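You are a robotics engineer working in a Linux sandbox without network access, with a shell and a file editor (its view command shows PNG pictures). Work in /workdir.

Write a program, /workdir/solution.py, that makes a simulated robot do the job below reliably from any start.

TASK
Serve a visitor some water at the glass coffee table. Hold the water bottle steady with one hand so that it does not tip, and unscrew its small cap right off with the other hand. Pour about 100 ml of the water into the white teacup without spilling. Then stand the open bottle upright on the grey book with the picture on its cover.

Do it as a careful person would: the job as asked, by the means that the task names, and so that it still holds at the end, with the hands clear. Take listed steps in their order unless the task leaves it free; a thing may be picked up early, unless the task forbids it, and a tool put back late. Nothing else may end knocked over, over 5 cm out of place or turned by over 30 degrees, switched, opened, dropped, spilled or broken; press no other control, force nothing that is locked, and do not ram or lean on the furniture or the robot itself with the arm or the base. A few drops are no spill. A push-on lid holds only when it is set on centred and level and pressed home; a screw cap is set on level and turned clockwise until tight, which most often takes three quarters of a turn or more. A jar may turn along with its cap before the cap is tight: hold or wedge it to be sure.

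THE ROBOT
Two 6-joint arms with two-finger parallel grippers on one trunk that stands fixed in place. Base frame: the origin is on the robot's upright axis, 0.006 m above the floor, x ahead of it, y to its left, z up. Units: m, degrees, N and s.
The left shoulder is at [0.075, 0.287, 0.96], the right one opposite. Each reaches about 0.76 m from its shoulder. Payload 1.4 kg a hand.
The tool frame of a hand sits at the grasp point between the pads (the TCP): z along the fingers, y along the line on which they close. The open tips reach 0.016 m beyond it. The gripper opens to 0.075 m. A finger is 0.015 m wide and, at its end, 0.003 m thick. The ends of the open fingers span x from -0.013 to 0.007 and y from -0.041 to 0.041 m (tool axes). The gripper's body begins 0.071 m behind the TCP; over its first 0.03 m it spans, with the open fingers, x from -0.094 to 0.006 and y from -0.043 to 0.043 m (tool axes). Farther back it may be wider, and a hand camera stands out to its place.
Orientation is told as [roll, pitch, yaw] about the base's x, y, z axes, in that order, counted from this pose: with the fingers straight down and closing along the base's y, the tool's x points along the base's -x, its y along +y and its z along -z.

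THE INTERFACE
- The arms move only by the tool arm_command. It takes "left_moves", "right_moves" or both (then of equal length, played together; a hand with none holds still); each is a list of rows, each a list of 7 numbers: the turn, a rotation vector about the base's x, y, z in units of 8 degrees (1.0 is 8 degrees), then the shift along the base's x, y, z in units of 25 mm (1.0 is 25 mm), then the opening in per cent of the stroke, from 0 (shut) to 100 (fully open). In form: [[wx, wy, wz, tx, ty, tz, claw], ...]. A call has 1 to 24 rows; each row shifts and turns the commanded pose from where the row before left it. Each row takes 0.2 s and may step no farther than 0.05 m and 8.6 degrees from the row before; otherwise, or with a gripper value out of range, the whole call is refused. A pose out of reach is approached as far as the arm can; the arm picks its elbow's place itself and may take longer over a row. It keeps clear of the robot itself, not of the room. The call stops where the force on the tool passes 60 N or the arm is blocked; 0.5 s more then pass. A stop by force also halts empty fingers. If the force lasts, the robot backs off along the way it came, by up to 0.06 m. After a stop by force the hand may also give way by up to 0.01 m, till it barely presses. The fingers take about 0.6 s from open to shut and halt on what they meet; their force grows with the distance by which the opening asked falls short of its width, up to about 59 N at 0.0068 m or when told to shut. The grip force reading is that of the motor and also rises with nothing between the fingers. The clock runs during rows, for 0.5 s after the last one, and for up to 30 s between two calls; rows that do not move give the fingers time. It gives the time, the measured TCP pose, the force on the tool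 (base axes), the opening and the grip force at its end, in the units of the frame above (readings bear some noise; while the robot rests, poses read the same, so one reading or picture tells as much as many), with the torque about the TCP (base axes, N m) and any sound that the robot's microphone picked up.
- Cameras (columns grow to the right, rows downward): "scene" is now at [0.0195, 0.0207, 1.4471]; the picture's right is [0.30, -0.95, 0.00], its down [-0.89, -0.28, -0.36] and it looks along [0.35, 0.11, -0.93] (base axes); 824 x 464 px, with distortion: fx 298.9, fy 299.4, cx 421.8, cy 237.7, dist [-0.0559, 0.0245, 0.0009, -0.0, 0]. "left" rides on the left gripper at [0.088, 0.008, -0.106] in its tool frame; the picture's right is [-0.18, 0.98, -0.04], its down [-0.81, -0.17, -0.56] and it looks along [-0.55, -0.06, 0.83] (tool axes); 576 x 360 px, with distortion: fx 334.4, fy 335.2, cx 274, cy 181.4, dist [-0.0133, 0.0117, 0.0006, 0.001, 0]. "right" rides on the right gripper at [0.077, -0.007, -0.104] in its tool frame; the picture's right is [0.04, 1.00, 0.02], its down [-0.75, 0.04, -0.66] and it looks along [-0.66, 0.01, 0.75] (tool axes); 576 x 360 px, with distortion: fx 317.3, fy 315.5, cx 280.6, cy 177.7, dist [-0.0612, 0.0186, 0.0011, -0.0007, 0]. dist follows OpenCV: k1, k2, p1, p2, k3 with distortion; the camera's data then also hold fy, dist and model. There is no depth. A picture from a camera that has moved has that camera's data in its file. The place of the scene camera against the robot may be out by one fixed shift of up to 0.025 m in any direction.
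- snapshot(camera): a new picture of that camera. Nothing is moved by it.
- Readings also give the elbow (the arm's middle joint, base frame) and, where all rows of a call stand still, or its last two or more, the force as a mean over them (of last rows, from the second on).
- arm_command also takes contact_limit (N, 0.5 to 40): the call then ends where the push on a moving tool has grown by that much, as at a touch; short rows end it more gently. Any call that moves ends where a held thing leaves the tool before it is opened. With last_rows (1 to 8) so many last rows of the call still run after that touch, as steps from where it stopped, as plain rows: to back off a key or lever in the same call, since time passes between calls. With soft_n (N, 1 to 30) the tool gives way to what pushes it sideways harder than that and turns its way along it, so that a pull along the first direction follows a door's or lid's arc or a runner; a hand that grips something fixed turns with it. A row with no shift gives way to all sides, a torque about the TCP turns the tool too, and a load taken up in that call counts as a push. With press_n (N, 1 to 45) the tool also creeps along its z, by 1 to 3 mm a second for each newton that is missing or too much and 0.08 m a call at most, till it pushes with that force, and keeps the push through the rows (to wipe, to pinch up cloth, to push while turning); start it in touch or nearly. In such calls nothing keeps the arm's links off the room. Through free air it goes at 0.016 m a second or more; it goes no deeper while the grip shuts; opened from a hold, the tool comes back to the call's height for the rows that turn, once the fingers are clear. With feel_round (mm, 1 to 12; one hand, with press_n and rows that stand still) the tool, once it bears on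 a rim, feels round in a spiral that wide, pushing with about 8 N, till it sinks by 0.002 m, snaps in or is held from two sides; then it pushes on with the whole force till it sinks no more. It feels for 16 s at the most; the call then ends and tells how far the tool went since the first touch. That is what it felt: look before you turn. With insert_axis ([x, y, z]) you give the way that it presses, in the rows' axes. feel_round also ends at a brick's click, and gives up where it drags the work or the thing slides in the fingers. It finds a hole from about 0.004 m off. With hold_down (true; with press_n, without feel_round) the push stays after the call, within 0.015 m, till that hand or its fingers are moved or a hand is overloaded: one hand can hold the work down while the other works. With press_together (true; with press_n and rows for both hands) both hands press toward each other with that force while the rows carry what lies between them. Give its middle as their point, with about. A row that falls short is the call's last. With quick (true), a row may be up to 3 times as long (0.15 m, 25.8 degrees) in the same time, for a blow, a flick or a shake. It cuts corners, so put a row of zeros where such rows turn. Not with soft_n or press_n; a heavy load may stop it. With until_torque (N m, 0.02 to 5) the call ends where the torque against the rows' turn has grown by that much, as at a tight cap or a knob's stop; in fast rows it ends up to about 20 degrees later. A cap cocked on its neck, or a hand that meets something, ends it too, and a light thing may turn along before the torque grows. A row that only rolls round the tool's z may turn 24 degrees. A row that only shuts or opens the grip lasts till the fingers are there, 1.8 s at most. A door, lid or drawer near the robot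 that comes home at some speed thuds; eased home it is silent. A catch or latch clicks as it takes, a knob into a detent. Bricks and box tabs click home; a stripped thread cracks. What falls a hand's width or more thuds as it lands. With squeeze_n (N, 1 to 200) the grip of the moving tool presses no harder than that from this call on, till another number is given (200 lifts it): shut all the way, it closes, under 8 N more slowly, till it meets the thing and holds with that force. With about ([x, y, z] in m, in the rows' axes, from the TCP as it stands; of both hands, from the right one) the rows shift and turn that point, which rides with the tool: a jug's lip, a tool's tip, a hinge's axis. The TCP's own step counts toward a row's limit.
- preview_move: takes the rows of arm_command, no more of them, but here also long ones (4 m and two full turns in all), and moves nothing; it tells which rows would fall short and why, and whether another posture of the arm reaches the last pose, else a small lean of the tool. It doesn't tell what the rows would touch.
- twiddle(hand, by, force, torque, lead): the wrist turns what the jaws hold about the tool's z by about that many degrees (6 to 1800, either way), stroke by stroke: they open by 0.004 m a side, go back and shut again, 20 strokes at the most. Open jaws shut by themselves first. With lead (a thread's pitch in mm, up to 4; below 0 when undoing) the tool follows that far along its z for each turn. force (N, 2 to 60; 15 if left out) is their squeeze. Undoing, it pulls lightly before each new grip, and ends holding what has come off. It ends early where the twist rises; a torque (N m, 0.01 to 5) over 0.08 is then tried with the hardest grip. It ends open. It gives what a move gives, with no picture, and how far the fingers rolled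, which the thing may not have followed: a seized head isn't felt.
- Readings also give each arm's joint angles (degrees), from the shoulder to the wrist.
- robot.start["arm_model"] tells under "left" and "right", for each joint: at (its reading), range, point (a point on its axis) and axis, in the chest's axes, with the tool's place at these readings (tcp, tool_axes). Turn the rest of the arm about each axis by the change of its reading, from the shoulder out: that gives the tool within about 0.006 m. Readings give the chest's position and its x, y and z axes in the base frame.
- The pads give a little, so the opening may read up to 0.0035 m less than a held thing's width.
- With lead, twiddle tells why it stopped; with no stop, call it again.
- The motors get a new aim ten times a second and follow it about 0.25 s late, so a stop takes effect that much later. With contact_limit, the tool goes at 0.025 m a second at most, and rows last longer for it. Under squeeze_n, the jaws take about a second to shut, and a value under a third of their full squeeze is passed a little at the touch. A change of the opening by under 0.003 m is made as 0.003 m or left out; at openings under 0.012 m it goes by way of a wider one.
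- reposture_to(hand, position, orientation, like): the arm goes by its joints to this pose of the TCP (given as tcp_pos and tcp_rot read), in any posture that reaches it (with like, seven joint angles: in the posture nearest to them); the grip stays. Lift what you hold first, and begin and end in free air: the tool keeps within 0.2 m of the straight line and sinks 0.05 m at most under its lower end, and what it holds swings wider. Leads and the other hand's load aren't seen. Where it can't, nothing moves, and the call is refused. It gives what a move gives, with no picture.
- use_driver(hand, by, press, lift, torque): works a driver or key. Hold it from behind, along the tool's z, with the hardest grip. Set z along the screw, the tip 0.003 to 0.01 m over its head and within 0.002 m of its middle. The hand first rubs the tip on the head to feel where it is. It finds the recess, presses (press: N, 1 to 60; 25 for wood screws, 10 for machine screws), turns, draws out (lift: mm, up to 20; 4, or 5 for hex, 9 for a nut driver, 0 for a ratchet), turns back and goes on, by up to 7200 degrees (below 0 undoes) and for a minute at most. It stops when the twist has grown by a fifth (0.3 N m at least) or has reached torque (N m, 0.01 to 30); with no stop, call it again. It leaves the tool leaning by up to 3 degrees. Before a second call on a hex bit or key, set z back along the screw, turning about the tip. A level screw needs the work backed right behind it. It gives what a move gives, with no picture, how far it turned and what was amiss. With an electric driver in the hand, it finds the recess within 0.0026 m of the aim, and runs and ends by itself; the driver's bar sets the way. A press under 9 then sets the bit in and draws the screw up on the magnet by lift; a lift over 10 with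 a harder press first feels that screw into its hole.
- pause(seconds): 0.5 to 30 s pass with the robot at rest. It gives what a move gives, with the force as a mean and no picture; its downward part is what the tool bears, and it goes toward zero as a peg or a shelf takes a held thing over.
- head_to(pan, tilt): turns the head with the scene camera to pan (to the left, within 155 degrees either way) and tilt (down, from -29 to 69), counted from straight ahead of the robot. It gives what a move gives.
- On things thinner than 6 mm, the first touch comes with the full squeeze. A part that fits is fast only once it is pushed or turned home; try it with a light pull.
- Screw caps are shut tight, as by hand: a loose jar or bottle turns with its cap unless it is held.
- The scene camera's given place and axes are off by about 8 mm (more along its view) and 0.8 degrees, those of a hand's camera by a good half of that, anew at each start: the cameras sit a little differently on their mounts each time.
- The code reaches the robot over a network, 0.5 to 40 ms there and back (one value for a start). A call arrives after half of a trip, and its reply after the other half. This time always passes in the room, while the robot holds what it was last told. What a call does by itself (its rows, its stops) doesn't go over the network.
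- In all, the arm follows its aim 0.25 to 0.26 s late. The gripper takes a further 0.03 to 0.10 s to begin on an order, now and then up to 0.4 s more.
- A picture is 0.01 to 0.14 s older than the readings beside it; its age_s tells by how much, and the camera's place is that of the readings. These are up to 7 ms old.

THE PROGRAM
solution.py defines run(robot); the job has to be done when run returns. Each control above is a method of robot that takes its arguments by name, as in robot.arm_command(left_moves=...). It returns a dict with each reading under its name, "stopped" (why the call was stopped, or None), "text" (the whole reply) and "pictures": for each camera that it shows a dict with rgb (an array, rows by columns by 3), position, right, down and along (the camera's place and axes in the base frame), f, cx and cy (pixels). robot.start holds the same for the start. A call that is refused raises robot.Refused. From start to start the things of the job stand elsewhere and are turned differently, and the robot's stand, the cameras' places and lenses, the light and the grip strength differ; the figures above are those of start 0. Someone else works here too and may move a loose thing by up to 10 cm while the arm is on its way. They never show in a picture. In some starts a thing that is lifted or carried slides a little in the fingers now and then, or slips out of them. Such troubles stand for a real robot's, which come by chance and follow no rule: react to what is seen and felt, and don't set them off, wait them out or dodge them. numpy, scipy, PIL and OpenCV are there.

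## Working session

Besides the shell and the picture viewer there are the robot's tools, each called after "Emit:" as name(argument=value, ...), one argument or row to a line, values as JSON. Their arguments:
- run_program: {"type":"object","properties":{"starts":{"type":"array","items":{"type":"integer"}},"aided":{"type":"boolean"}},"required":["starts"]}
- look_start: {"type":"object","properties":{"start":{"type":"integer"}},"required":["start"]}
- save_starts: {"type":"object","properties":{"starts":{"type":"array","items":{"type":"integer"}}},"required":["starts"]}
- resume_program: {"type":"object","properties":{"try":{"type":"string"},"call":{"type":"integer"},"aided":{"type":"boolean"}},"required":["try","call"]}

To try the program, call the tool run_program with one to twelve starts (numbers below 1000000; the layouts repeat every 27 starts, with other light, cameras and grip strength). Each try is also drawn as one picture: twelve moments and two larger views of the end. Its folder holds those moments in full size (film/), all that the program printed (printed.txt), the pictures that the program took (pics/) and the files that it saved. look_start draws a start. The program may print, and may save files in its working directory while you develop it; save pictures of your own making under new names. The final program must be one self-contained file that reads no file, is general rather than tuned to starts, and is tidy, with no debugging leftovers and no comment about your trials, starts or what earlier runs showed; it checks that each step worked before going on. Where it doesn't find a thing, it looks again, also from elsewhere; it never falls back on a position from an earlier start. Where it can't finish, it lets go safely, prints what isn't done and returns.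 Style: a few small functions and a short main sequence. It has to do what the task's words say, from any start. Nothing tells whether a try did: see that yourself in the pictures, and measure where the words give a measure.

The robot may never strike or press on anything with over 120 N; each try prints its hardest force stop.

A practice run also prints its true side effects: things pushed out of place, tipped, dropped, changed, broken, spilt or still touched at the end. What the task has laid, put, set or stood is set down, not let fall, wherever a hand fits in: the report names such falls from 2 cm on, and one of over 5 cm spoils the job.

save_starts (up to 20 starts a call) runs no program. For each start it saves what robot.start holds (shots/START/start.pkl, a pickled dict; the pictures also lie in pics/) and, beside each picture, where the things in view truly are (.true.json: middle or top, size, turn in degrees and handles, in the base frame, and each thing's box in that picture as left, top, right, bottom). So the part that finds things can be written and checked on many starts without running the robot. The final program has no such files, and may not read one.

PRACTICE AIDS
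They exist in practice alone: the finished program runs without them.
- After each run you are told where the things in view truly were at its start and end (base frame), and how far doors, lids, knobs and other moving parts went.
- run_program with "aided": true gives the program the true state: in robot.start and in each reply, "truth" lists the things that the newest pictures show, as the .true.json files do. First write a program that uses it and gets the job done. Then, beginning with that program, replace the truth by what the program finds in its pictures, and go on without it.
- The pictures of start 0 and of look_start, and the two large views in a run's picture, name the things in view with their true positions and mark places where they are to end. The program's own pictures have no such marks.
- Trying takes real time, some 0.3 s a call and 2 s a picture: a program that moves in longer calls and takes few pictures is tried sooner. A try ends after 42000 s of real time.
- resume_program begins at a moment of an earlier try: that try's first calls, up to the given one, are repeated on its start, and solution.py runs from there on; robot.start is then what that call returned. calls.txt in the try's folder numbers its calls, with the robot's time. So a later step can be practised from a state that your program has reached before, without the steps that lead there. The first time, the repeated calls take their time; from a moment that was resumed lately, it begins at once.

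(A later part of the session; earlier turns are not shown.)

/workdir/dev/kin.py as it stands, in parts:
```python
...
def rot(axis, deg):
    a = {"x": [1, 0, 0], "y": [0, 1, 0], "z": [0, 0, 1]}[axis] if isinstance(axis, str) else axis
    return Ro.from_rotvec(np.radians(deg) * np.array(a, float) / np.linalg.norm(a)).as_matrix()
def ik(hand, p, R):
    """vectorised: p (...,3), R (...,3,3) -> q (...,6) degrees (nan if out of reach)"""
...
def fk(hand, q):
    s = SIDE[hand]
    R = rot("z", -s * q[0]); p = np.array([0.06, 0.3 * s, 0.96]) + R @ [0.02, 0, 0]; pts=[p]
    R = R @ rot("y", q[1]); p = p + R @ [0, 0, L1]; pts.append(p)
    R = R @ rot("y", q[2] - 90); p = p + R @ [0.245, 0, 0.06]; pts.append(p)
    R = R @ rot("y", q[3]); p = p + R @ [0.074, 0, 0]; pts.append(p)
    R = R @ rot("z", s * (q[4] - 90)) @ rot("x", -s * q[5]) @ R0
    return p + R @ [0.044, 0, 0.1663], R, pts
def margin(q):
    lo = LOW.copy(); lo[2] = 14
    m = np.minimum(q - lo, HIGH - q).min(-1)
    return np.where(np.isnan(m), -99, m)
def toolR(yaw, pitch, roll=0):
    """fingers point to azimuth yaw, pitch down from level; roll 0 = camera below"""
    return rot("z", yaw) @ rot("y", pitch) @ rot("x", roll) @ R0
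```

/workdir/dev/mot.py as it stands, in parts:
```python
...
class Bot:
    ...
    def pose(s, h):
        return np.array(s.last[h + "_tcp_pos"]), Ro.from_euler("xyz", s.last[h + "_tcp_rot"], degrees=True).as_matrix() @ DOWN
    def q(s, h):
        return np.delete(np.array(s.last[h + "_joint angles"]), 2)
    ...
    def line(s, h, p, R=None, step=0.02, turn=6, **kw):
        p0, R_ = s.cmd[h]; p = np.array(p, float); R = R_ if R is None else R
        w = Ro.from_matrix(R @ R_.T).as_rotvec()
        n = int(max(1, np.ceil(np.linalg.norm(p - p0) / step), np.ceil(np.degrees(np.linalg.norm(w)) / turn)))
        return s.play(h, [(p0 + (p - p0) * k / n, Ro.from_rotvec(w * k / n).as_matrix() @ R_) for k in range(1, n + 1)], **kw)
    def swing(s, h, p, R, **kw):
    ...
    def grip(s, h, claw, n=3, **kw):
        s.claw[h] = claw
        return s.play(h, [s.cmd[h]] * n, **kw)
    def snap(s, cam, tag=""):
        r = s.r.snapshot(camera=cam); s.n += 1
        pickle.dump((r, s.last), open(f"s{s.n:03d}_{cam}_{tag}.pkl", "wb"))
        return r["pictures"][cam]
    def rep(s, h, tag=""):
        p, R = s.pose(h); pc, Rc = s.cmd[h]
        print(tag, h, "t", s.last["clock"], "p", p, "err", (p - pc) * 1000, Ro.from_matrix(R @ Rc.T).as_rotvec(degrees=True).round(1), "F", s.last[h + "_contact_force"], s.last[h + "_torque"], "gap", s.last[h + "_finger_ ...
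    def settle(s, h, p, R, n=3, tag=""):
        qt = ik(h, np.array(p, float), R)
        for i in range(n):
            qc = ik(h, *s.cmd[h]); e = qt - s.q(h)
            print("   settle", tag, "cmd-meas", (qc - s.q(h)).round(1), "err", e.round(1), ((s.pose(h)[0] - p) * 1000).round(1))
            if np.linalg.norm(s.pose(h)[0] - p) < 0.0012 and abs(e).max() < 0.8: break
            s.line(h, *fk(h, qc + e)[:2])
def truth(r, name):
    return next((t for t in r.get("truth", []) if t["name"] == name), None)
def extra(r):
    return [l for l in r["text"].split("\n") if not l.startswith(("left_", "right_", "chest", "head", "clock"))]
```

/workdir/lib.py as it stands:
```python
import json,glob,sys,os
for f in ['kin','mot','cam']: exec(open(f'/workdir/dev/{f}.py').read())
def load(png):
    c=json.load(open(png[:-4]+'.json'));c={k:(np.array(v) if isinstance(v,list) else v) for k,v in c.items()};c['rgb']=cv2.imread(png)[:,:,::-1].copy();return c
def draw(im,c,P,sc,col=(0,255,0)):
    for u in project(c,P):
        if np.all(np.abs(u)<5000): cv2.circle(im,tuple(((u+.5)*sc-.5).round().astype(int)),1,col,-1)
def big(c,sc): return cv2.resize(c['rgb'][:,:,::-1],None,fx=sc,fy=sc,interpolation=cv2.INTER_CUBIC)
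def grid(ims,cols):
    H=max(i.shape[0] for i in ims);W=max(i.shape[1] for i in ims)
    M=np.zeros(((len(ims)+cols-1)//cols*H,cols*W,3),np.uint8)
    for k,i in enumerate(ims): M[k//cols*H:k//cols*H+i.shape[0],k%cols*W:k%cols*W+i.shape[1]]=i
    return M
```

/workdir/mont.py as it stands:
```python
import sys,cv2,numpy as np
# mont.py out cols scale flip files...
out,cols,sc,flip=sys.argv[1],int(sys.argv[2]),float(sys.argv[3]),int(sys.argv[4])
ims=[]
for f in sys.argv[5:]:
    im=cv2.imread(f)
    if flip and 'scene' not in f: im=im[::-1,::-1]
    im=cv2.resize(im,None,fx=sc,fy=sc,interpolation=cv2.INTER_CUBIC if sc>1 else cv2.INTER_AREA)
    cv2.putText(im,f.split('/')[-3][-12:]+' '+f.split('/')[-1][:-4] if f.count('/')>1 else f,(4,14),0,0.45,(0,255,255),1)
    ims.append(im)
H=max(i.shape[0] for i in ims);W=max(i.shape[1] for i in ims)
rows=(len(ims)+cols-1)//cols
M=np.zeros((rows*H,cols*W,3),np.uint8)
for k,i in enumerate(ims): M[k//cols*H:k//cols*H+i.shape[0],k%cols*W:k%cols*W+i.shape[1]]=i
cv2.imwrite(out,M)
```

```bash
cd /workdir; cat > dev/e4.py <<'E'
def run(robot):
    b = Bot(robot)
    robot.head_to(pan=0, tilt=65)
    t = truth(robot.start, "water bottle"); T = t["foot_top_z"][0]
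    B = np.array([*t["centre"][:2], T + 0.095])
    R = toolR(-70, 20); f = np.array([R[0,2], R[1,2], 0]); f /= np.linalg.norm(f)
    B -= 0.003 * R[:, 1]
    def st(tag):
        r = b.last; g = lambda n: {k: v for k, v in (truth(r, n) or {}).items() if k not in ("name", "size")}; print(tag, g("water bottle"), g("lid"), extra(b.last)); return r
    b.swing("left", B - 0.07 * f + [0, 0, 0.1], R); b.rep("left")
    b.line("left", B - 0.07 * f+ [0, 0, 0.03]); b.settle("left", B - 0.07 * f+ [0, 0, 0.03], R)
    b.line("left", B, step=0.01); b.settle("left", B, R); b.rep("left")
    b.grip("left", 0, 6, squeeze_n=45); b.rep("left"); st("gripped")
    b.line("left", B + [0, 0, 0.05], step=0.01); b.rep("left"); st("lifted")
    W = np.array([0.41, -0.03, T + 0.095]); R = toolR(-85, 20)
    b.line("left", W + [0, 0, 0.05], R, step=0.01, turn=3); b.settle("left", W + [0, 0, 0.01], R); b.rep("left"); r = st("moved")
    b.line("left", W - [0,0,0.003], R, step=0.004); b.rep("left"); r = st("down")
    L = np.array(truth(r, "lid")["centre"])
    Rr = toolR(-65, 90)
    b.swing("right", L + [0, 0, 0.08], Rr); b.claw["right"] = 65; b.settle("right", L + [0, 0, 0.08], Rr); b.snap("right"); st("above")
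    for i in range(9):
        L = np.array(truth(b.last, "lid")["centre"]); P = L + [0, 0, 0.008]
        b.line("right", P, Rr, step=0.01); b.settle("right", P, Rr); b.snap("right"); st("at cap")
        b.grip("right", 0, 3, squeeze_n=40); b.rep("right"); st("gripped")
        p0, R_ = b.cmd["right"]
        for a in ([8,16,24,32,45,90] if i == 0 else [90]):
            b.line("right", p0 + [0, 0, 0.001], rot("z", a) @ R_); b.rep("right"); st("turned")
        b.line("right", p0 + [0, 0, 0.02]); b.rep("right"); st("pulled")
        if truth(b.last, "lid")["centre"][2] - truth(b.last, "water bottle")["centre"][2] > 0.115: break
        b.line("right", p0); b.grip("right", 65, 2)
        b.line("right", p0, R_)
    b.line("right", p0 + [0, 0, 0.06]); b.rep("right"); b.snap("right"); st("off")
E
cat dev/kin.py dev/mot.py dev/e4.py > solution.py; sed -i 's/            print("   settle"/            if tag: print("   settle"/' dev/mot.py solution.py
```

```text
(no output)
```

Emit:
run_program(
  starts=[16],
  aided=true,
)

```text
start 16: the program ran to its end; ended at 82 s after 63 calls; force stops 0; side effects: water bottle is still touched; water bottle/cap is still touched; picture: runs/008_start16/film.png
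truly, at the start (base frame, m): water bottle middle [0.488, -0.051, 0.51], turned 112.0 degrees; teacup middle [0.418, 0.175, 0.435], turned 170.0 degrees; grey design book middle [0.648, -0.377, 0.458], turned -33.0 degrees; lid middle [0.488, -0.051, 0.614], turned 112.0 degrees
truly, at the end (base frame, m): water bottle middle [0.412, -0.031, 0.51], turned 98.0 degrees; teacup middle [0.412, 0.176, 0.435], turned -178.0 degrees; grey design book middle [0.648, -0.377, 0.458], turned -33.0 degrees; lid middle [0.414, -0.039, 0.672], turned 78.0 degrees; glass coffee table middle [0.608, -0.228, 0.202], turned -88.0 degrees; grey design book cover middle [0.649, -0.376, 0.469], turned to -0.0 degrees (shut 0.0, open 175.0); black photo book cover middle [0.646, -0.385, 0.444], turned to -0.0 degrees (shut 0.0, open 175.0); black photo book middle [0.647, -0.384, 0.424], turned 145.0 degrees
truly, parts that move: grey design book cover turns from 0 (shut) to 175 (open) degrees: -0 at the start, -0 to -0 on the way, -0 at the end; black photo book cover turns from 0 (shut) to 175 (open) degrees: -0 at the start, -0 to -0 on the way, -0 at the end
 'foot_top_z': [0.61, 0.624]} ["right joints allow a turn about the tool's z of: [110.0, -20.0]"]
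 right t 66.3 p [ 0.4107 -0.0302  0.6287] err [ -0.3618   5.6369 -10.9473] [ 1.9 -0.  -0.7] F [8.4, 7.0, -8.1] [0.18, 0.11, -0.04] gap 0.0305 40.0 q [36.2 77.  63.  38.8 89.2 11.7]
pulled {'centre': [0.411, -0.032, 0.51], 'yaw': 98.0, 'tilt': 1, 'foot_top_z': [0.403, 0.618]} {'centre': [0.411, -0.034, 0.617], 'yaw': 4.0, 'tilt': 1, 'foot_top_z': [0.61, 0.624]} ["right joints allow a turn about the tool's z of: [110.0, -130.0]"]
at cap {'centre': [0.411, -0.031, 0.51], 'yaw': 98.0, 'tilt': 1, 'foot_top_z': [0.403, 0.617]} {'centre': [0.412, -0.032, 0.617], 'yaw': -12.0, 'tilt': 1, 'foot_top_z': [0.61, 0.623]} ["right joints allow a turn about the tool's z of: [20.0, -120.0]"]
 right t 76.6 p [ 0.4134 -0.0315  0.6257] err [-4.4398 -1.4011 -4.6971] [-0.3  0.6  0.1] F [-3.7, -1.6, 0.7] [0.1, -0.02, 0.0] gap 0.0307 39.8 q [31.7 69.2 82.5 28.1 90.2 96.8]
gripped {'centre': [0.411, -0.031, 0.51], 'yaw': 98.0, 'tilt': 1, 'foot_top_z': [0.403, 0.617]} {'centre': [0.411, -0.032, 0.617], 'yaw': -12.0, 'tilt': 1, 'foot_top_z': [0.61, 0.623]} ["right joints allow a turn about the tool's z of: [20.0, -220.0]"]
 right t 80.1 p [ 0.4208 -0.0294  0.6368] err [2.9602 0.6989 5.4029] [ 0.4 -0.5 -0.7] F [0.3, 0.8, 1.0] [-0.03, -0.02, -0.05] gap 0.0307 40.2 q [35.5 78.  58.8 42.2 89.2 11.5]
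turned {'centre': [0.412, -0.031, 0.51], 'yaw': 98.0, 'tilt': 1, 'foot_top_z': [0.403, 0.617]} {'centre': [0.42, -0.035, 0.627], 'yaw': 77.0, 'tilt': 1, 'foot_top_z': [0.62, 0.633]} ["right joints allow a turn about the tool's z of: [110.0, -130.0]"]
 right t 80.8 p [ 0.4156 -0.0335  0.6429] err [-2.2398 -3.4011 -7.4971] [-0.5  0.8 -0.7] F [3.8, 3.5, -5.2] [0.01, -0.08, -0.03] gap 0.0307 40.2 q [35.4 77.1 59.3 44.1 89.2 11.5]
pulled {'centre': [0.412, -0.031, 0.51], 'yaw': 98.0, 'tilt': 1, 'foot_top_z': [0.403, 0.617]} {'centre': [0.414, -0.039, 0.632], 'yaw': 77.0, 'tilt': 1, 'foot_top_z': [0.625, 0.639]} ["right joints allow a turn about the tool's z of: [110.0, -130.0]"]
 right t 81.9 p [ 0.4154 -0.0337  0.6828] err [-2.4398 -3.6011 -7.5971] [-0.7  0.9 -0.6] F [3.3, 1.9, -4.1] [0.03, -0.05, -0.04] gap 0.0307 39.7 q [35.4 71.2 61.7 48.  89.2 11.4]
off {'centre': [0.412, -0.031, 0.51], 'yaw': 98.0, 'tilt': 1, 'foot_top_z': [0.403, 0.617]} {'centre': [0.414, -0.039, 0.672], 'yaw': 78.0, 'tilt': 1, 'foot_top_z': [0.665, 0.679]} ["right joints allow a turn about the tool's z of: [110.0, -130.0]"]
```

```bash
cd /workdir; sed -e 's/\["[a-z]* joints allow[^"]*"\]//' -e "s/, 'foot_top_z': \[[^]]*\]//g" -e "s/'centre': //g" runs/008_start16/printed.txt | cut -c1-230 | head -64; tail -1 runs/008_start16/calls.txt; P=runs/008_start16/pics; python3 mont.py v/a.png 3 1 1 $(ls $P/*right.png | sort | tail -n +2 | sed -n '1p;2p;3p;5p;6p;7p')
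```

```text
 left t 4.6 p [0.4638 0.0119 0.604 ] err [ 2.5605 -1.8524  5.    ] [0.1 0.1 0.7] F [0.6, -1.1, -0.9] [0.07, 0.06, 0.11] gap 0.075 0.0 q [ 23.8  84.4 100.6 -67.3  47.8 -19.2]
 left t 9.4 p [ 0.4852 -0.0523  0.4988] err [ 3.04   -0.8363  6.506 ] [-0.3 -0.8 -0.5] F [-3.5, 1.7, 5.3] [-0.05, -0.06, -0.04] gap 0.075 0.1 q [ 30.2 112.8  55.9 -53.2  52.8 -15.9]
 left t 11.4 p [ 0.4851 -0.0531  0.4986] err [ 2.94   -1.6363  6.306 ] [-0.3 -0.5 -0.2] F [-1.1, 1.1, 2.6] [0.02, -0.02, -0.03] gap 0.0591 48.6 q [ 30.3 112.9  55.8 -53.1  53.1 -15.6]
gripped {[0.491, -0.05, 0.51], 'yaw': 113.0, 'tilt': 0} {[0.491, -0.05, 0.614], 'yaw': 113.0, 'tilt': 0} 
 left t 13.1 p [ 0.4633 -0.0362  0.5152] err [-21.8809  15.8261 -33.8   ] [3.6 4.9 0.8] F [3.0, -0.9, -10.5] [-0.08, -0.06, -0.06] gap 0.0591 48.4 q [ 30.2 101.8  73.6 -52.9  54.2 -15.8]
lifted {[0.468, -0.033, 0.525], 'yaw': 114.0, 'tilt': 6} {[0.477, -0.039, 0.628], 'yaw': 114.0, 'tilt': 6} 
 left t 17.6 p [ 0.4087 -0.0289  0.5067] err [-15.5535  13.5572 -22.6595] [3.7 4.4 1.7] F [-2.5, 0.9, -2.2] [0.03, -0.07, 0.1] gap 0.0591 48.3 q [ 29.2 104.6  78.  -59.5  38.9 -26.9]
moved {[0.411, -0.028, 0.518], 'yaw': 97.0, 'tilt': 1} {[0.41, -0.026, 0.621], 'yaw': 97.0, 'tilt': 1} 
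 left t 20.1 p [ 0.4083 -0.0293  0.4981] err [-1.7  0.7  2.1] [0.3 0.9 0.1] F [-1.5, 0.2, 3.1] [0.12, 0.1, 0.09] gap 0.0591 48.8 q [ 29.3 106.5  75.4 -58.2  39.  -26.4]
down {[0.412, -0.028, 0.51], 'yaw': 98.0, 'tilt': 1} {[0.413, -0.027, 0.614], 'yaw': 98.0, 'tilt': 1} 
above {[0.412, -0.028, 0.51], 'yaw': 98.0, 'tilt': 1} {[0.413, -0.028, 0.614], 'yaw': 98.0, 'tilt': 1} 
at cap {[0.412, -0.028, 0.51], 'yaw': 98.0, 'tilt': 1} {[0.413, -0.028, 0.614], 'yaw': 98.0, 'tilt': 1} 
 right t 30.3 p [ 0.4142 -0.0286  0.6197] err [1.6228 2.2217 0.4522] [ 0.2 -0.7  0. ] F [-1.0, 0.2, 0.5] [0.02, 0.04, -0.01] gap 0.0307 39.0 q [31.9 70.6 81.2 27.9 90.1 96.7]
gripped {[0.411, -0.029, 0.51], 'yaw': 97.0, 'tilt': 0} {[0.412, -0.029, 0.614], 'yaw': 97.0, 'tilt': 0} 
 right t 31.3 p [ 0.414  -0.0287  0.6199] err [ 1.4228  2.1217 -0.3478] [ 0.4 -0.7 -1.4] F [-2.0, -0.7, -0.7] [-0.04, 0.16, -0.2] gap 0.0307 38.9 q [31.8 71.3 79.5 28.8 90.  90. ]
turned {[0.411, -0.029, 0.51], 'yaw': 97.0, 'tilt': 0} {[0.411, -0.029, 0.614], 'yaw': 104.0, 'tilt': 0} 
 right t 32.2 p [ 0.4141 -0.0287  0.6198] err [ 1.5228  2.1217 -0.4478] [ 0.4 -0.6 -0.9] F [-5.0, -1.6, 0.9] [0.02, 0.07, -0.06] gap 0.0307 38.3 q [31.8 72.5 76.6 30.6 89.9 81.5]
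turned {[0.412, -0.029, 0.51], 'yaw': 97.0, 'tilt': 0} {[0.412, -0.029, 0.614], 'yaw': 112.0, 'tilt': 0} 
 right t 33.2 p [ 0.4139 -0.0284  0.6199] err [ 1.3228  2.4217 -0.3478] [ 0.6 -0.3 -0.7] F [-6.7, -3.8, 2.5] [0.18, -0.11, -0.12] gap 0.0307 38.6 q [32.  73.7 73.6 32.6 89.8 73.5]
turned {[0.412, -0.029, 0.51], 'yaw': 98.0, 'tilt': 0} {[0.412, -0.029, 0.614], 'yaw': 120.0, 'tilt': 0} 
 right t 34.1 p [ 0.4133 -0.0282  0.6204] err [0.7228 2.6217 0.1522] [ 0.8 -0.5 -0.5] F [-7.7, -4.3, 3.2] [0.09, -0.04, -0.04] gap 0.0307 38.9 q [32.3 74.4 72.  33.2 89.7 65.6]
turned {[0.412, -0.03, 0.51], 'yaw': 97.0, 'tilt': 0} {[0.412, -0.03, 0.614], 'yaw': 129.0, 'tilt': 0} 
 right t 35.2 p [ 0.4136 -0.0275  0.621 ] err [1.0228 3.3217 0.7522] [ 1.  -0.2 -0.6] F [0.6, 0.8, 0.2] [-0.02, 0.05, -0.1] gap 0.0307 38.6 q [32.9 76.1 67.6 35.8 89.5 53.3]
turned {[0.412, -0.03, 0.51], 'yaw': 97.0, 'tilt': 0} {[0.412, -0.03, 0.614], 'yaw': 141.0, 'tilt': 0} 
 right t 37.3 p [ 0.412  -0.0267  0.622 ] err [-0.5772  4.1217  1.7522] [ 1.4  0.  -0.8] F [-7.7, -5.6, 2.5] [0.01, 0.12, -0.05] gap 0.0307 39.2 q [36.4 79.6 59.3 40.5 89.3 12. ]
turned {[0.412, -0.03, 0.51], 'yaw': 97.0, 'tilt': 1} {[0.411, -0.031, 0.615], 'yaw': -174.0, 'tilt': 1} 
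 right t 38.0 p [ 0.4116 -0.0281  0.6235] err [ -0.9772   2.7217 -15.7478] [ 1.2  0.2 -0.8] F [9.9, 7.3, -11.4] [0.03, -0.01, -0.06] gap 0.0307 38.7 q [36.3 79.2 59.8 40.6 89.3 11.9]
pulled {[0.411, -0.031, 0.51], 'yaw': 97.0, 'tilt': 1} {[0.41, -0.032, 0.615], 'yaw': -174.0, 'tilt': 1} 
at cap {[0.412, -0.03, 0.51], 'yaw': 97.0, 'tilt': 1} {[0.411, -0.031, 0.615], 'yaw': -173.0, 'tilt': 1} 
 right t 46.8 p [ 0.4124 -0.03    0.6247] err [-3.0449 -1.1139 -4.5928] [-0.3  0.2  0.2] F [-1.1, 0.6, -0.2] [0.06, -0.04, 0.08] gap 0.0307 40.1 q [31.8 69.1 83.3 26.9 90.  97. ]
gripped {[0.411, -0.031, 0.51], 'yaw': 97.0, 'tilt': 1} {[0.411, -0.032, 0.615], 'yaw': -173.0, 'tilt': 1} 
 right t 50.3 p [ 0.413  -0.0289  0.6273] err [-2.4449 -0.0139 -2.9928] [ 0.3  0.1 -1. ] F [-2.5, -0.6, -2.0] [-0.12, 0.05, -0.05] gap 0.0307 39.7 q [35.8 79.2 58.9 41.9 88.7 12.2]
turned {[0.412, -0.03, 0.51], 'yaw': 98.0, 'tilt': 1} {[0.413, -0.032, 0.616], 'yaw': -85.0, 'tilt': 1} 
 right t 51.0 p [ 0.4118 -0.0307  0.6287] err [ -3.6449  -1.8139 -20.5928] [ 0.3  0.2 -0.9] F [8.7, 6.1, -11.3] [0.0, -0.03, -0.07] gap 0.0307 39.8 q [35.8 78.5 60.  41.5 88.7 12. ]
pulled {[0.411, -0.032, 0.511], 'yaw': 98.0, 'tilt': 1} {[0.412, -0.033, 0.616], 'yaw': -85.0, 'tilt': 1} 
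at cap {[0.412, -0.03, 0.51], 'yaw': 98.0, 'tilt': 1} {[0.413, -0.032, 0.616], 'yaw': -85.0, 'tilt': 1} 
 right t 62.0 p [ 0.4144 -0.0317  0.6252] err [3.3382 4.1369 5.5527] [ 0.6 -0.8 -0. ] F [-2.4, -1.6, 3.3] [-0.04, -0.05, -0.02] gap 0.0305 39.5 q [31.5 69.5 82.1 28.1 90.  96.3]
gripped {[0.412, -0.031, 0.51], 'yaw': 98.0, 'tilt': 1} {[0.412, -0.032, 0.616], 'yaw': -85.0, 'tilt': 1} 
 right t 65.6 p [ 0.4121 -0.0276  0.6274] err [1.0382 8.2369 6.7527] [ 2.  -0.  -0.8] F [0.0, 0.4, 2.1] [0.11, 0.11, -0.12] gap 0.0305 40.0 q [36.2 77.8 61.6 39.3 89.2 11.8]
turned {[0.412, -0.03, 0.51], 'yaw': 98.0, 'tilt': 1} {[0.412, -0.032, 0.617], 'yaw': 4.0, 'tilt': 1} 
 right t 66.3 p [ 0.4107 -0.0302  0.6287] err [ -0.3618   5.6369 -10.9473] [ 1.9 -0.  -0.7] F [8.4, 7.0, -8.1] [0.18, 0.11, -0.04] gap 0.0305 40.0 q [36.2 77.  63.  38.8 89.2 11.7]
pulled {[0.411, -0.032, 0.51], 'yaw': 98.0, 'tilt': 1} {[0.411, -0.034, 0.617], 'yaw': 4.0, 'tilt': 1} 
at cap {[0.411, -0.031, 0.51], 'yaw': 98.0, 'tilt': 1} {[0.412, -0.032, 0.617], 'yaw': -12.0, 'tilt': 1} 
 right t 76.6 p [ 0.4134 -0.0315  0.6257] err [-4.4398 -1.4011 -4.6971] [-0.3  0.6  0.1] F [-3.7, -1.6, 0.7] [0.1, -0.02, 0.0] gap 0.0307 39.8 q [31.7 69.2 82.5 28.1 90.2 96.8]
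gripped {[0.411, -0.031, 0.51], 'yaw': 98.0, 'tilt': 1} {[0.411, -0.032, 0.617], 'yaw': -12.0, 'tilt': 1} 
 right t 80.1 p [ 0.4208 -0.0294  0.6368] err [2.9602 0.6989 5.4029] [ 0.4 -0.5 -0.7] F [0.3, 0.8, 1.0] [-0.03, -0.02, -0.05] gap 0.0307 40.2 q [35.5 78.  58.8 42.2 89.2 11.5]
turned {[0.412, -0.031, 0.51], 'yaw': 98.0, 'tilt': 1} {[0.42, -0.035, 0.627], 'yaw': 77.0, 'tilt': 1} 
 right t 80.8 p [ 0.4156 -0.0335  0.6429] err [-2.2398 -3.4011 -7.4971] [-0.5  0.8 -0.7] F [3.8, 3.5, -5.2] [0.01, -0.08, -0.03] gap 0.0307 40.2 q [35.4 77.1 59.3 44.1 89.2 11.5]
pulled {[0.412, -0.031, 0.51], 'yaw': 98.0, 'tilt': 1} {[0.414, -0.039, 0.632], 'yaw': 77.0, 'tilt': 1} 
 right t 81.9 p [ 0.4154 -0.0337  0.6828] err [-2.4398 -3.6011 -7.5971] [-0.7  0.9 -0.6] F [3.3, 1.9, -4.1] [0.03, -0.05, -0.04] gap 0.0307 39.7 q [35.4 71.2 61.7 48.  89.2 11.4]
off {[0.412, -0.031, 0.51], 'yaw': 98.0, 'tilt': 1} {[0.414, -0.039, 0.672], 'yaw': 78.0, 'tilt': 1} 
63 81.9 s snapshot
```

View /workdir/v/a.png

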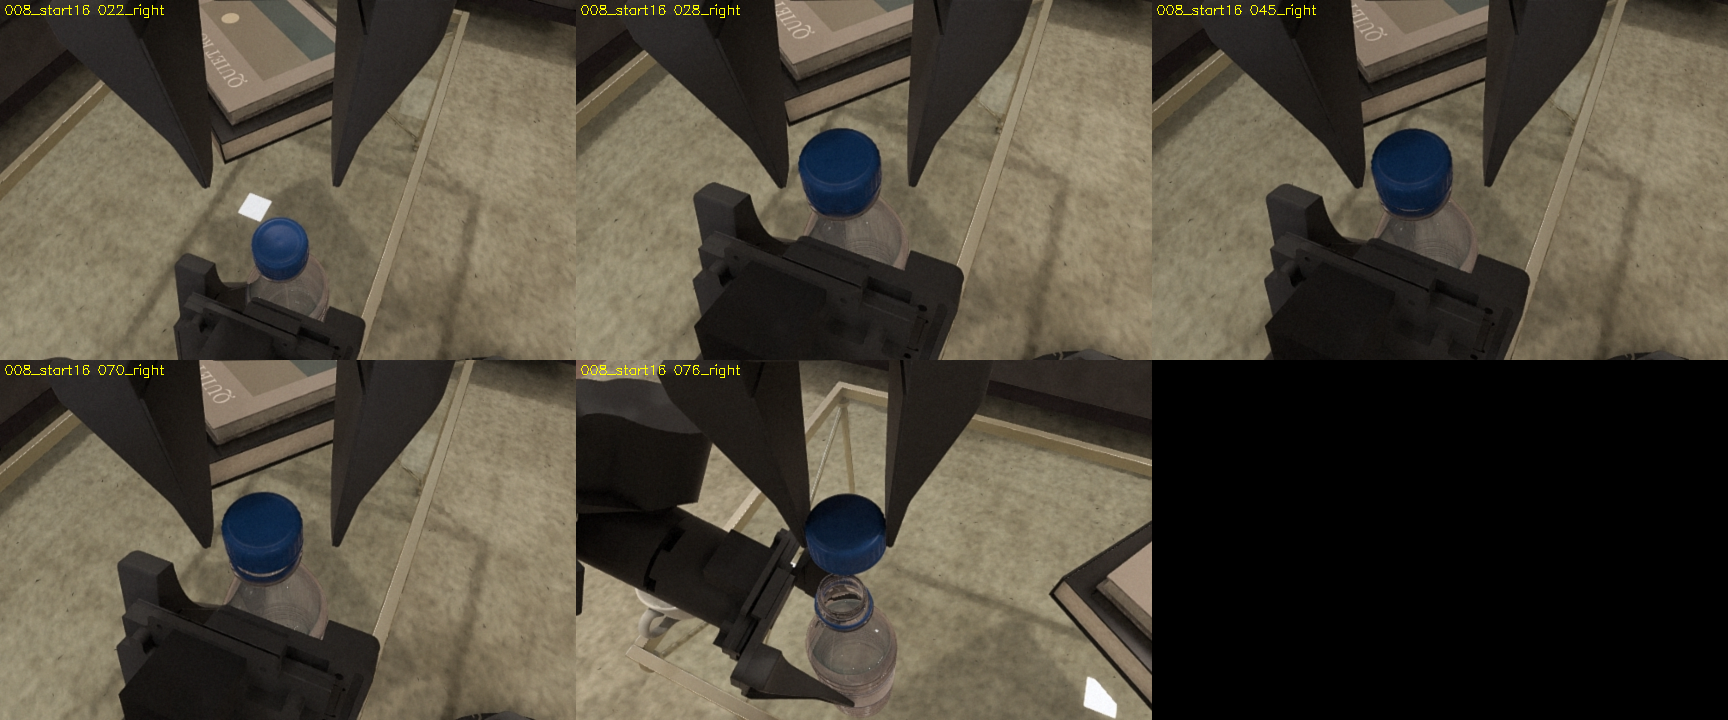

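```bash
cd /workdir; cat > t3.py <<'E'
from lib import *
T=0.404
def pour_pose(C,az,spin,tilt,g=0.095,pitch=20,h=0.085):
    # bottle tips toward azimuth az; the hand points to az+spin while upright
    Rb=rot('z',az)@rot('y',tilt)
    lip=np.array([C[0],C[1],T+h])-0.015*rot('z',az)[:,0]
    p=lip-Rb@[0.011,0,0.213-g]
    return p,Rb@toolR(spin,pitch)
if __name__=='__main__':
  for C in [(0.425,0.176)]:
    print(C); print('     ',' '.join(f'{a:4d}' for a in range(-180,180,15)))
    for spin in range(-120,121,15):
        print(f'{spin:5d}',' '.join(f"{min(margin(ik('left',*pour_pose(C,az,spin,t))) for t in (55,70,80,92)):4.0f}" for az in range(-180,180,15)))
E
python3 t3.py
```

```text
(0.425, 0.176)
      -180 -165 -150 -135 -120 -105  -90  -75  -60  -45  -30  -15    0   15   30   45   60   75   90  105  120  135  150  165
 -120  -99  -99  -99  -99  -99  -99  -99  -99  -99  -99  -99  -99  -99  -99  -99  -99  -99  -99  -99  -99  -99  -99  -99  -99
 -105  -99  -99  -99  -99  -99  -99  -99  -99  -99  -99  -99  -99  -99  -99  -99  -99  -99  -99  -99  -99  -99  -99  -99  -99
  -90  -99  -99  -99  -99  -99  -99  -99  -99  -99  -99  -99  -99  -99  -99  -25  -24  -24  -24  -24  -27  -99  -99  -99  -99
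  -75  -99  -99  -99  -99  -99  -99  -99  -99  -99  -99  -99  -99  -99    1   -6  -10  -14  -13   -9   -8   -7  -16  -99  -99
  -60  -99  -99  -99  -99  -99  -99  -99  -99  -99  -99  -99  -99    4    6    1   -1   -1   -1    3    1   -9  -99  -99  -99
  -45  -99  -99  -99  -99  -99  -99  -99  -99  -99  -99  -99    8   13   10    8    8    9   10    6   -6  -18  -99  -99  -99
  -30  -99  -99  -99  -99  -99  -99  -99  -99  -99    7   13   18   16   15   14   15   16   16    3  -10  -23  -99  -99  -99
  -15  -99  -99  -99  -99  -99  -99    9   15   17   19   20   19   19   19   19   20   19   14   -1  -15  -99  -99  -99  -99
    0  -99  -99  -99  -99    0   14   18   20   21   21   20   20   20   21   21   19   16    7   -7  -99  -99  -99  -99  -99
   15  -99  -99  -99   -8    7   18   19   19   19   19   19   20   20   18   17   12    3  -99  -99  -99  -99  -99  -99  -99
   30  -99  -99  -17   -4   10   16   16   15   15   16   17   16   10    2  -99  -99  -99  -99  -99  -99  -99  -99  -99  -99
   45  -99  -25  -12   -0   11    9    8    8    9   12   12    3  -99  -99  -99  -99  -99  -99  -99  -99  -99  -99  -99  -99
   60  -99  -15   -4    3    0   -1   -1   -0    4    8   -4  -99  -99  -99  -99  -99  -99  -99  -99  -99  -99  -99  -99  -99
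   75  -99   -9   -7   -8  -11  -14  -11   -8   -2  -10  -99  -99  -99  -99  -99  -99  -99  -99  -99  -99  -99  -99  -99  -99
   90  -99  -99  -32  -25  -24  -24  -24  -24  -30  -99  -99  -99  -99  -99  -99  -99  -99  -99  -99  -99  -99  -99  -99  -99
  105  -99  -99  -99  -99  -99  -99  -99  -99  -99  -99  -99  -99  -99  -99  -99  -99  -99  -99  -99  -99  -99  -99  -99  -99
  120  -99  -99  -99  -99  -99  -99  -99  -99  -99  -99  -99  -99  -99  -99  -99  -99  -99  -99  -99  -99  -99  -99  -99  -99
```

```bash
cd /workdir; cat > dev/e5.py <<'E'
def run(robot):
    b = Bot(robot); T = 0.404
    b.last = robot.pause(seconds=0.5) 
E
cat > dev/e5.py <<'E'
T = 0.404
def pour_pose(C,az,spin,tilt,g=0.095,pitch=20,h=0.09):
    Rb=rot('z',az)@rot('y',tilt)
    lip=np.array([C[0],C[1],T+h])-0.015*rot('z',az)[:,0]
    p=lip-Rb@[0.011,0,0.213-g]
    return p,Rb@toolR(spin,pitch)
def run(robot):
    robot.start.update(robot.pause(seconds=0.5))
    b = Bot(robot); b.claw = {"left": 0, "right": 0}
    def st(tag):
        r = b.last; g = lambda n: {k: v for k, v in (truth(r, n) or {}).items() if k not in ("name", "size")}; print(tag, g("water bottle"), [e for e in extra(b.last) if "allow" not in e]); return r
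    b.cmd["right"] = (b.cmd["right"][0] + [0.0024, 0.0036, 0.0076], b.cmd["right"][1])
    b.cmd["left"] = (np.array([0.41, -0.03, T + 0.092]), toolR(-85, 20))
    b.line("right", [0.44, -0.2, 0.68]); b.line("right", [0.44, -0.2, T + 0.06], toolR(15, 75)); b.rep("right")
    b.line("right", [0.44, -0.2, T + 0.01], step=0.005); b.rep("right"); st("capdown"); print(truth(b.last, "lid")); b.snap("right")
    b.grip("right", 70); b.line("right", [0.44, -0.2, T + 0.2]); print(truth(b.last, "lid"))
    R = toolR(-85, 20); W = np.array([0.41, -0.03, T + 0.18])
    b.line("left", W, step=0.01)
    C = (0.425, 0.176); az = 0
    P = np.array([0.42, 0.2, 0.68]); RW = rot("z", -15) @ rot("y", 25) @ toolR(0, 20)
    def weigh():
        b.swing("left", P, RW); q0 = ik("left", P, RW)
        for sg in (1, -1, 1, -1):
            b.line("left", *fk("left", q0 + sg * np.array([0, 3, 3, 3, 0, 0]))[:2], step=0.02)
            b.line("left", P, RW, step=0.01)
            b.last = robot.pause(seconds=2)
            print("weigh", sg, (ik("left", *b.pose("left")) - q0).round(2), ((b.pose("left")[0] - P) * 1000).round(1), b.last["left_contact_force"], b.last["left_torque"])
    weigh()
    b.swing("right", [0.44, -0.02, 0.56], toolR(85, 80)); b.rep("right")
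    p, R = pour_pose(C, az, 0, 50, h=0.2); b.line("left", p, R, step=0.015, turn=3); st("pre")
    for tilt in [55, 60, 64, 68, 70, 72, 74, 76, 78, 80, 82]:
        p, R = pour_pose(C, az, 0, tilt, h=0.09 + max(0, 70 - tilt) * 0.004 + 0.02 * (tilt < 76))
        qc = ik("left", *b.cmd["left"]) + ik("left", p, R) - b.q("left")
        b.line("left", *fk("left", qc)[:2], step=0.008, turn=1.0); st(f"tilt {tilt}"); b.snap("right")
        b.last = robot.pause(seconds=3); b.rep("left"); st("   ")
    b.snap("right"); b.snap("left"); b.snap("scene")
    p, R = pour_pose(C, az, 0, 50, h=0.2); b.line("left", p, R, step=0.015, turn=3); st("post")
    b.snap("right"); b.snap("left"); b.snap("scene")
    weigh()
    b.swing("left", [0.45, 0.45, 0.68], rot("z", 20) @ toolR(0, 45))
    b.snap("right"); b.snap("scene")
    b.swing("right", [0.40, 0.08, 0.60], toolR(60, 65)); b.snap("right")
E
cat dev/kin.py dev/mot.py dev/e5.py > solution.py; sed -i 's/^def run(robot):\n    robot.start/XX/' solution.py; python3 -c "
from lib import *
print(ik('right',[0.44,-0.2,0.414],toolR(15,75)),ik('right',[0.44,-0.02,0.56],toolR(85,80)),ik('right',[0.40,0.08,0.6],toolR(60,65)),ik('left',[0.42, 0.2, 0.68],toolR(-15,45)),ik('left',[0.45, 0.45, 0.68],toolR(20,45)),sep='\n')"
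```

```text
[ 14.7432 105.4702  65.2286  -5.6986  89.9335  -0.248 ]
[ 37.6744  87.4514  57.7211  28.0118  82.6651 -46.8882]
[ 47.4367  76.7246  73.8633   4.9398  84.7255 -11.4187]
[ 15.6819  49.1117 141.1826 -55.2923  90.4822   0.4822]
[-21.3082  50.6893 130.5217 -46.2035  89.075   -0.9251]
```

Emit:
resume_program(
  try="008_start16",
  call=62,
  aided=true,
)

```text
start 16: the program ran to its end; ended at 210 s after 81 calls; force stops 0; side effects: water bottle is still touched; picture: runs/009_start16/film.png
truly, at the start (base frame, m): water bottle middle [0.488, -0.051, 0.51], turned 112.0 degrees; teacup middle [0.418, 0.175, 0.435], turned 170.0 degrees; grey design book middle [0.648, -0.377, 0.458], turned -33.0 degrees; lid middle [0.488, -0.051, 0.614], turned 112.0 degrees
truly, at the end (base frame, m): water bottle middle [0.435, 0.445, 0.678], turned -144.0 degrees; teacup middle [0.412, 0.177, 0.435], turned -179.0 degrees; grey design book middle [0.648, -0.377, 0.458], turned -33.0 degrees; lid middle [0.448, -0.201, 0.41], turned 68.0 degrees; glass coffee table middle [0.608, -0.228, 0.202], turned -88.0 degrees
truly, parts that move: grey design book cover turns from 0 (shut) to 175 (open) degrees: -0 at the start, -0 to -0 on the way, -0 at the end; black photo book cover turns from 0 (shut) to 175 (open) degrees: -0 at the start, -0 to -0 on the way, -0 at the end
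.9  -5.8  89.5  23.6]
    {'centre': [0.309, 0.18, 0.489], 'yaw': -145.0, 'tilt': 67, 'foot_top_z': [0.411, 0.567]} []
tilt 74 {'centre': [0.304, 0.182, 0.492], 'yaw': -142.0, 'tilt': 70, 'foot_top_z': [0.418, 0.565]} []
 left t 161.7 p [0.2892 0.1782 0.4903] err [-0.0993  2.5119 -4.1601] [ 0.5 -1.3  0. ] F [-0.3, 0.5, -5.2] [0.03, -0.1, -0.01] gap 0.0575 40.7 q [23.1 86.5 99.6 -1.8 88.4 23. ]
    {'centre': [0.304, 0.182, 0.492], 'yaw': -142.0, 'tilt': 70, 'foot_top_z': [0.418, 0.565]} []
tilt 76 {'centre': [0.317, 0.175, 0.481], 'yaw': -143.0, 'tilt': 70, 'foot_top_z': [0.408, 0.555]} []
 left t 166.1 p [0.3013 0.1719 0.4795] err [ 8.4577 -1.338  -1.3021] [ 0.3 -2.4 -0. ] F [-1.2, 0.3, -0.9] [0.03, -0.09, 0.0] gap 0.0575 40.7 q [23.1 89.3 93.7  1.4 87.9 22.9]
    {'centre': [0.317, 0.175, 0.481], 'yaw': -142.0, 'tilt': 70, 'foot_top_z': [0.408, 0.555]} []
tilt 78 {'centre': [0.308, 0.179, 0.481], 'yaw': -138.0, 'tilt': 73, 'foot_top_z': [0.412, 0.55]} []
 left t 170.9 p [0.2924 0.1758 0.4804] err [ 8.4839 -1.4229 -1.4553] [ 0.2 -2.5 -0.1] F [-1.0, 0.4, -1.5] [0.03, -0.09, 0.04] gap 0.0575 41.3 q [22.5 90.  92.6  4.6 86.8 22.3]
    {'centre': [0.308, 0.179, 0.481], 'yaw': -138.0, 'tilt': 73, 'foot_top_z': [0.412, 0.55]} []
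tilt 80 {'centre': [0.307, 0.18, 0.483], 'yaw': -134.0, 'tilt': 75, 'foot_top_z': [0.417, 0.549]} []
 left t 175.6 p [0.2915 0.1768 0.4828] err [ 8.1302 -0.7413 -3.3669] [ 0.4 -2.8 -0.3] F [0.3, 0.0, -2.0] [0.02, -0.11, 0.04] gap 0.0575 41.2 q [22.2 90.3 90.9  7.9 86.6 21.8]
    {'centre': [0.307, 0.18, 0.483], 'yaw': -134.0, 'tilt': 75, 'foot_top_z': [0.417, 0.549]} []
tilt 82 {'centre': [0.307, 0.179, 0.487], 'yaw': -130.0, 'tilt': 77, 'foot_top_z': [0.425, 0.549]} []
 left t 180.2 p [0.2917 0.1761 0.4879] err [ 8.0207 -0.074  -4.377 ] [ 0.2 -2.7 -0.3] F [-1.1, 0.5, -1.6] [0.0, -0.15, -0.01] gap 0.0575 40.4 q [21.7 90.5 88.7 12.1 85.4 21.3]
    {'centre': [0.307, 0.179, 0.487], 'yaw': -130.0, 'tilt': 77, 'foot_top_z': [0.425, 0.549]} []
post {'centre': [0.316, 0.186, 0.537], 'yaw': -158.0, 'tilt': 48, 'foot_top_z': [0.436, 0.638]} []
weigh 1 [-0.12  0.51  1.1   3.78 -0.16  0.03] [-24.1   7.  -14.3] [0.2, 0.1, -6.9] [0.0, 0.0, -0.01]
weigh -1 [0.02 0.04 0.53 3.03 0.08 0.05] [-14.7   4.2  -8.6] [0.2, 0.8, -2.9] [0.0, -0.02, 0.01]
weigh 1 [ 0.04  0.45  1.06  3.18 -0.02  0.07] [-21.5   5.7 -12.6] [-0.5, -0.1, -5.2] [0.0, -0.02, 0.03]
weigh -1 [-0.05 -0.28  0.63  3.15  0.    0.07] [-14.3   4.3  -7.2] [0.6, 0.2, -1.4] [-0.01, -0.02, -0.02]
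```

```bash
cd /workdir; sed -e "s/, 'foot_top_z': \[[^]]*\]//g" -e "s/'centre': //g" runs/009_start16/printed.txt | cut -c1-200 | head -26; P=runs/009_start16/pics; ls $P/*png | xargs -n1 basename | tr '\n' ' '; python3 mont.py v/a.png 3 1 1 $(ls $P/*right.png | sort | tail -n 14 | sed -n '1p;4p;6p;8p;9p;10p;12p;13p;14p')
```

```text
 right t 88.0 p [ 0.4399 -0.2005  0.4705] err [-0.1 -0.5  6.5] [ 0.2 -0.9  1.4] F [-4.0, -0.6, 4.7] [0.03, 0.09, 0.04] gap 0.0307 40.4 q [14.7 91.9 82.  -9.8 89.6 -1.6]
 right t 90.5 p [ 0.4462 -0.1986  0.4214] err [6.2 1.4 7.4] [ 0.5 -1.7  1.1] F [-2.7, -0.8, 4.3] [0.01, -0.06, 0.02] gap 0.0307 40.2 q [ 14.7 103.6  67.9  -8.3  89.6  -1.4]
capdown {[0.412, -0.031, 0.51], 'yaw': 98.0, 'tilt': 1} []
{'name': 'lid', [0.447, -0.2, 0.414], 'size': [0.032, 0.032, 0.013], 'yaw': 71.0, 'tilt': 16}
{'name': 'lid', [0.448, -0.201, 0.41], 'size': [0.032, 0.032, 0.013], 'yaw': 68.0, 'tilt': 0}
weigh 1 [ 0.23  1.13  0.72  3.55 -0.03  0.06] [-23.8   5.1 -16.5] [-0.2, -0.5, -6.2] [-0.03, -0.01, 0.04]
weigh -1 [ 0.02  0.12  0.64  2.85 -0.12  0.04] [-15.4   3.8  -8.9] [0.4, -0.4, -1.7] [-0.02, -0.05, 0.0]
weigh 1 [ 0.11  1.4   1.32  2.28 -0.04  0.05] [-25.1   6.2 -16.7] [0.4, 1.4, -6.4] [-0.01, 0.02, -0.04]
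weigh -1 [-0.04 -0.58  0.94  3.23 -0.16 -0.  ] [-15.7   4.2  -6.4] [0.2, -0.5, -1.7] [-0.03, -0.02, 0.02]
 right t 124.3 p [ 0.4432 -0.0204  0.567 ] err [ 3.2 -0.4  7. ] [ 1.1 -0.4  0.3] F [-7.2, -6.0, 5.0] [0.03, -0.06, -0.07] gap 0.0526 0.0 q [ 37.2  85.6  60.   26.7  82.  -47.6]
pre {[0.32, 0.184, 0.543], 'yaw': -159.0, 'tilt': 46} []
tilt 55 {[0.321, 0.179, 0.523], 'yaw': -157.0, 'tilt': 50} []
 left t 132.4 p [0.3081 0.1753 0.5169] err [-3.9434  2.4095  1.125 ] [ 0.3  0.1 -0.1] F [-0.7, 0.2, -1.9] [0.01, -0.12, -0.03] gap 0.0575 40.7 q [ 27.1  78.6 119.9 -32.4  97.3  26.1]
    {[0.321, 0.179, 0.523], 'yaw': -157.0, 'tilt': 50} []
tilt 60 {[0.319, 0.179, 0.511], 'yaw': -154.0, 'tilt': 55} []
 left t 137.7 p [0.3056 0.1745 0.5051] err [-0.7862  0.7747  1.6477] [ 0.6 -0.8  0.2] F [-1.0, 1.0, -1.4] [0.02, -0.09, 0.02] gap 0.0575 40.9 q [ 26.1  80.9 114.3 -24.9  95.   26. ]
    {[0.319, 0.179, 0.511], 'yaw': -154.0, 'tilt': 55} []
tilt 64 {[0.316, 0.181, 0.5], 'yaw': -153.0, 'tilt': 59} []
 left t 142.7 p [0.3021 0.1771 0.4954] err [2.4013 1.7236 0.4854] [ 0.2 -1.   0.4] F [-1.2, -1.0, -2.1] [0.02, -0.09, 0.0] gap 0.0575 41.2 q [ 24.4  83.2 109.5 -18.5  92.3  24.6]
    {[0.316, 0.181, 0.5], 'yaw': -153.0, 'tilt': 59} []
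tilt 68 {[0.312, 0.179, 0.492], 'yaw': -150.0, 'tilt': 63} []
 left t 147.8 p [0.2967 0.1744 0.488 ] err [2.8439 0.3132 0.0789] [ 0.  -1.4  0.3] F [0.0, 0.0, -0.9] [0.0, -0.12, 0.03] gap 0.0575 40.8 q [ 24.6  85.3 105.1 -12.7  90.8  24.4]
    {[0.312, 0.179, 0.492], 'yaw': -150.0, 'tilt': 63} []
tilt 70 {[0.313, 0.179, 0.487], 'yaw': -148.0, 'tilt': 65} []
 left t 152.4 p [0.2971 0.1754 0.4843] err [ 4.5046 -0.4228 -0.0493] [ 0.  -1.6  0.3] F [-0.8, 0.0, -2.0] [0.04, -0.14, 0.07] gap 0.0575 40.7 q [ 23.9  86.6 101.9  -8.6  90.1  24. ]
    {[0.313, 0.179, 0.487], 'yaw': -148.0, 'tilt': 65} []
083_right.png 108_right.png 112_right.png 115_right.png 119_right.png 122_right.png 126_right.png 129_right.png 133_right.png 136_right.png 140_right.png 143_right.png 146_right.png 147_left.png 148_scene.png 150_right.png 151_left.png 152_scene.png 169_right.png 170_scene.png 172_right.png 
```

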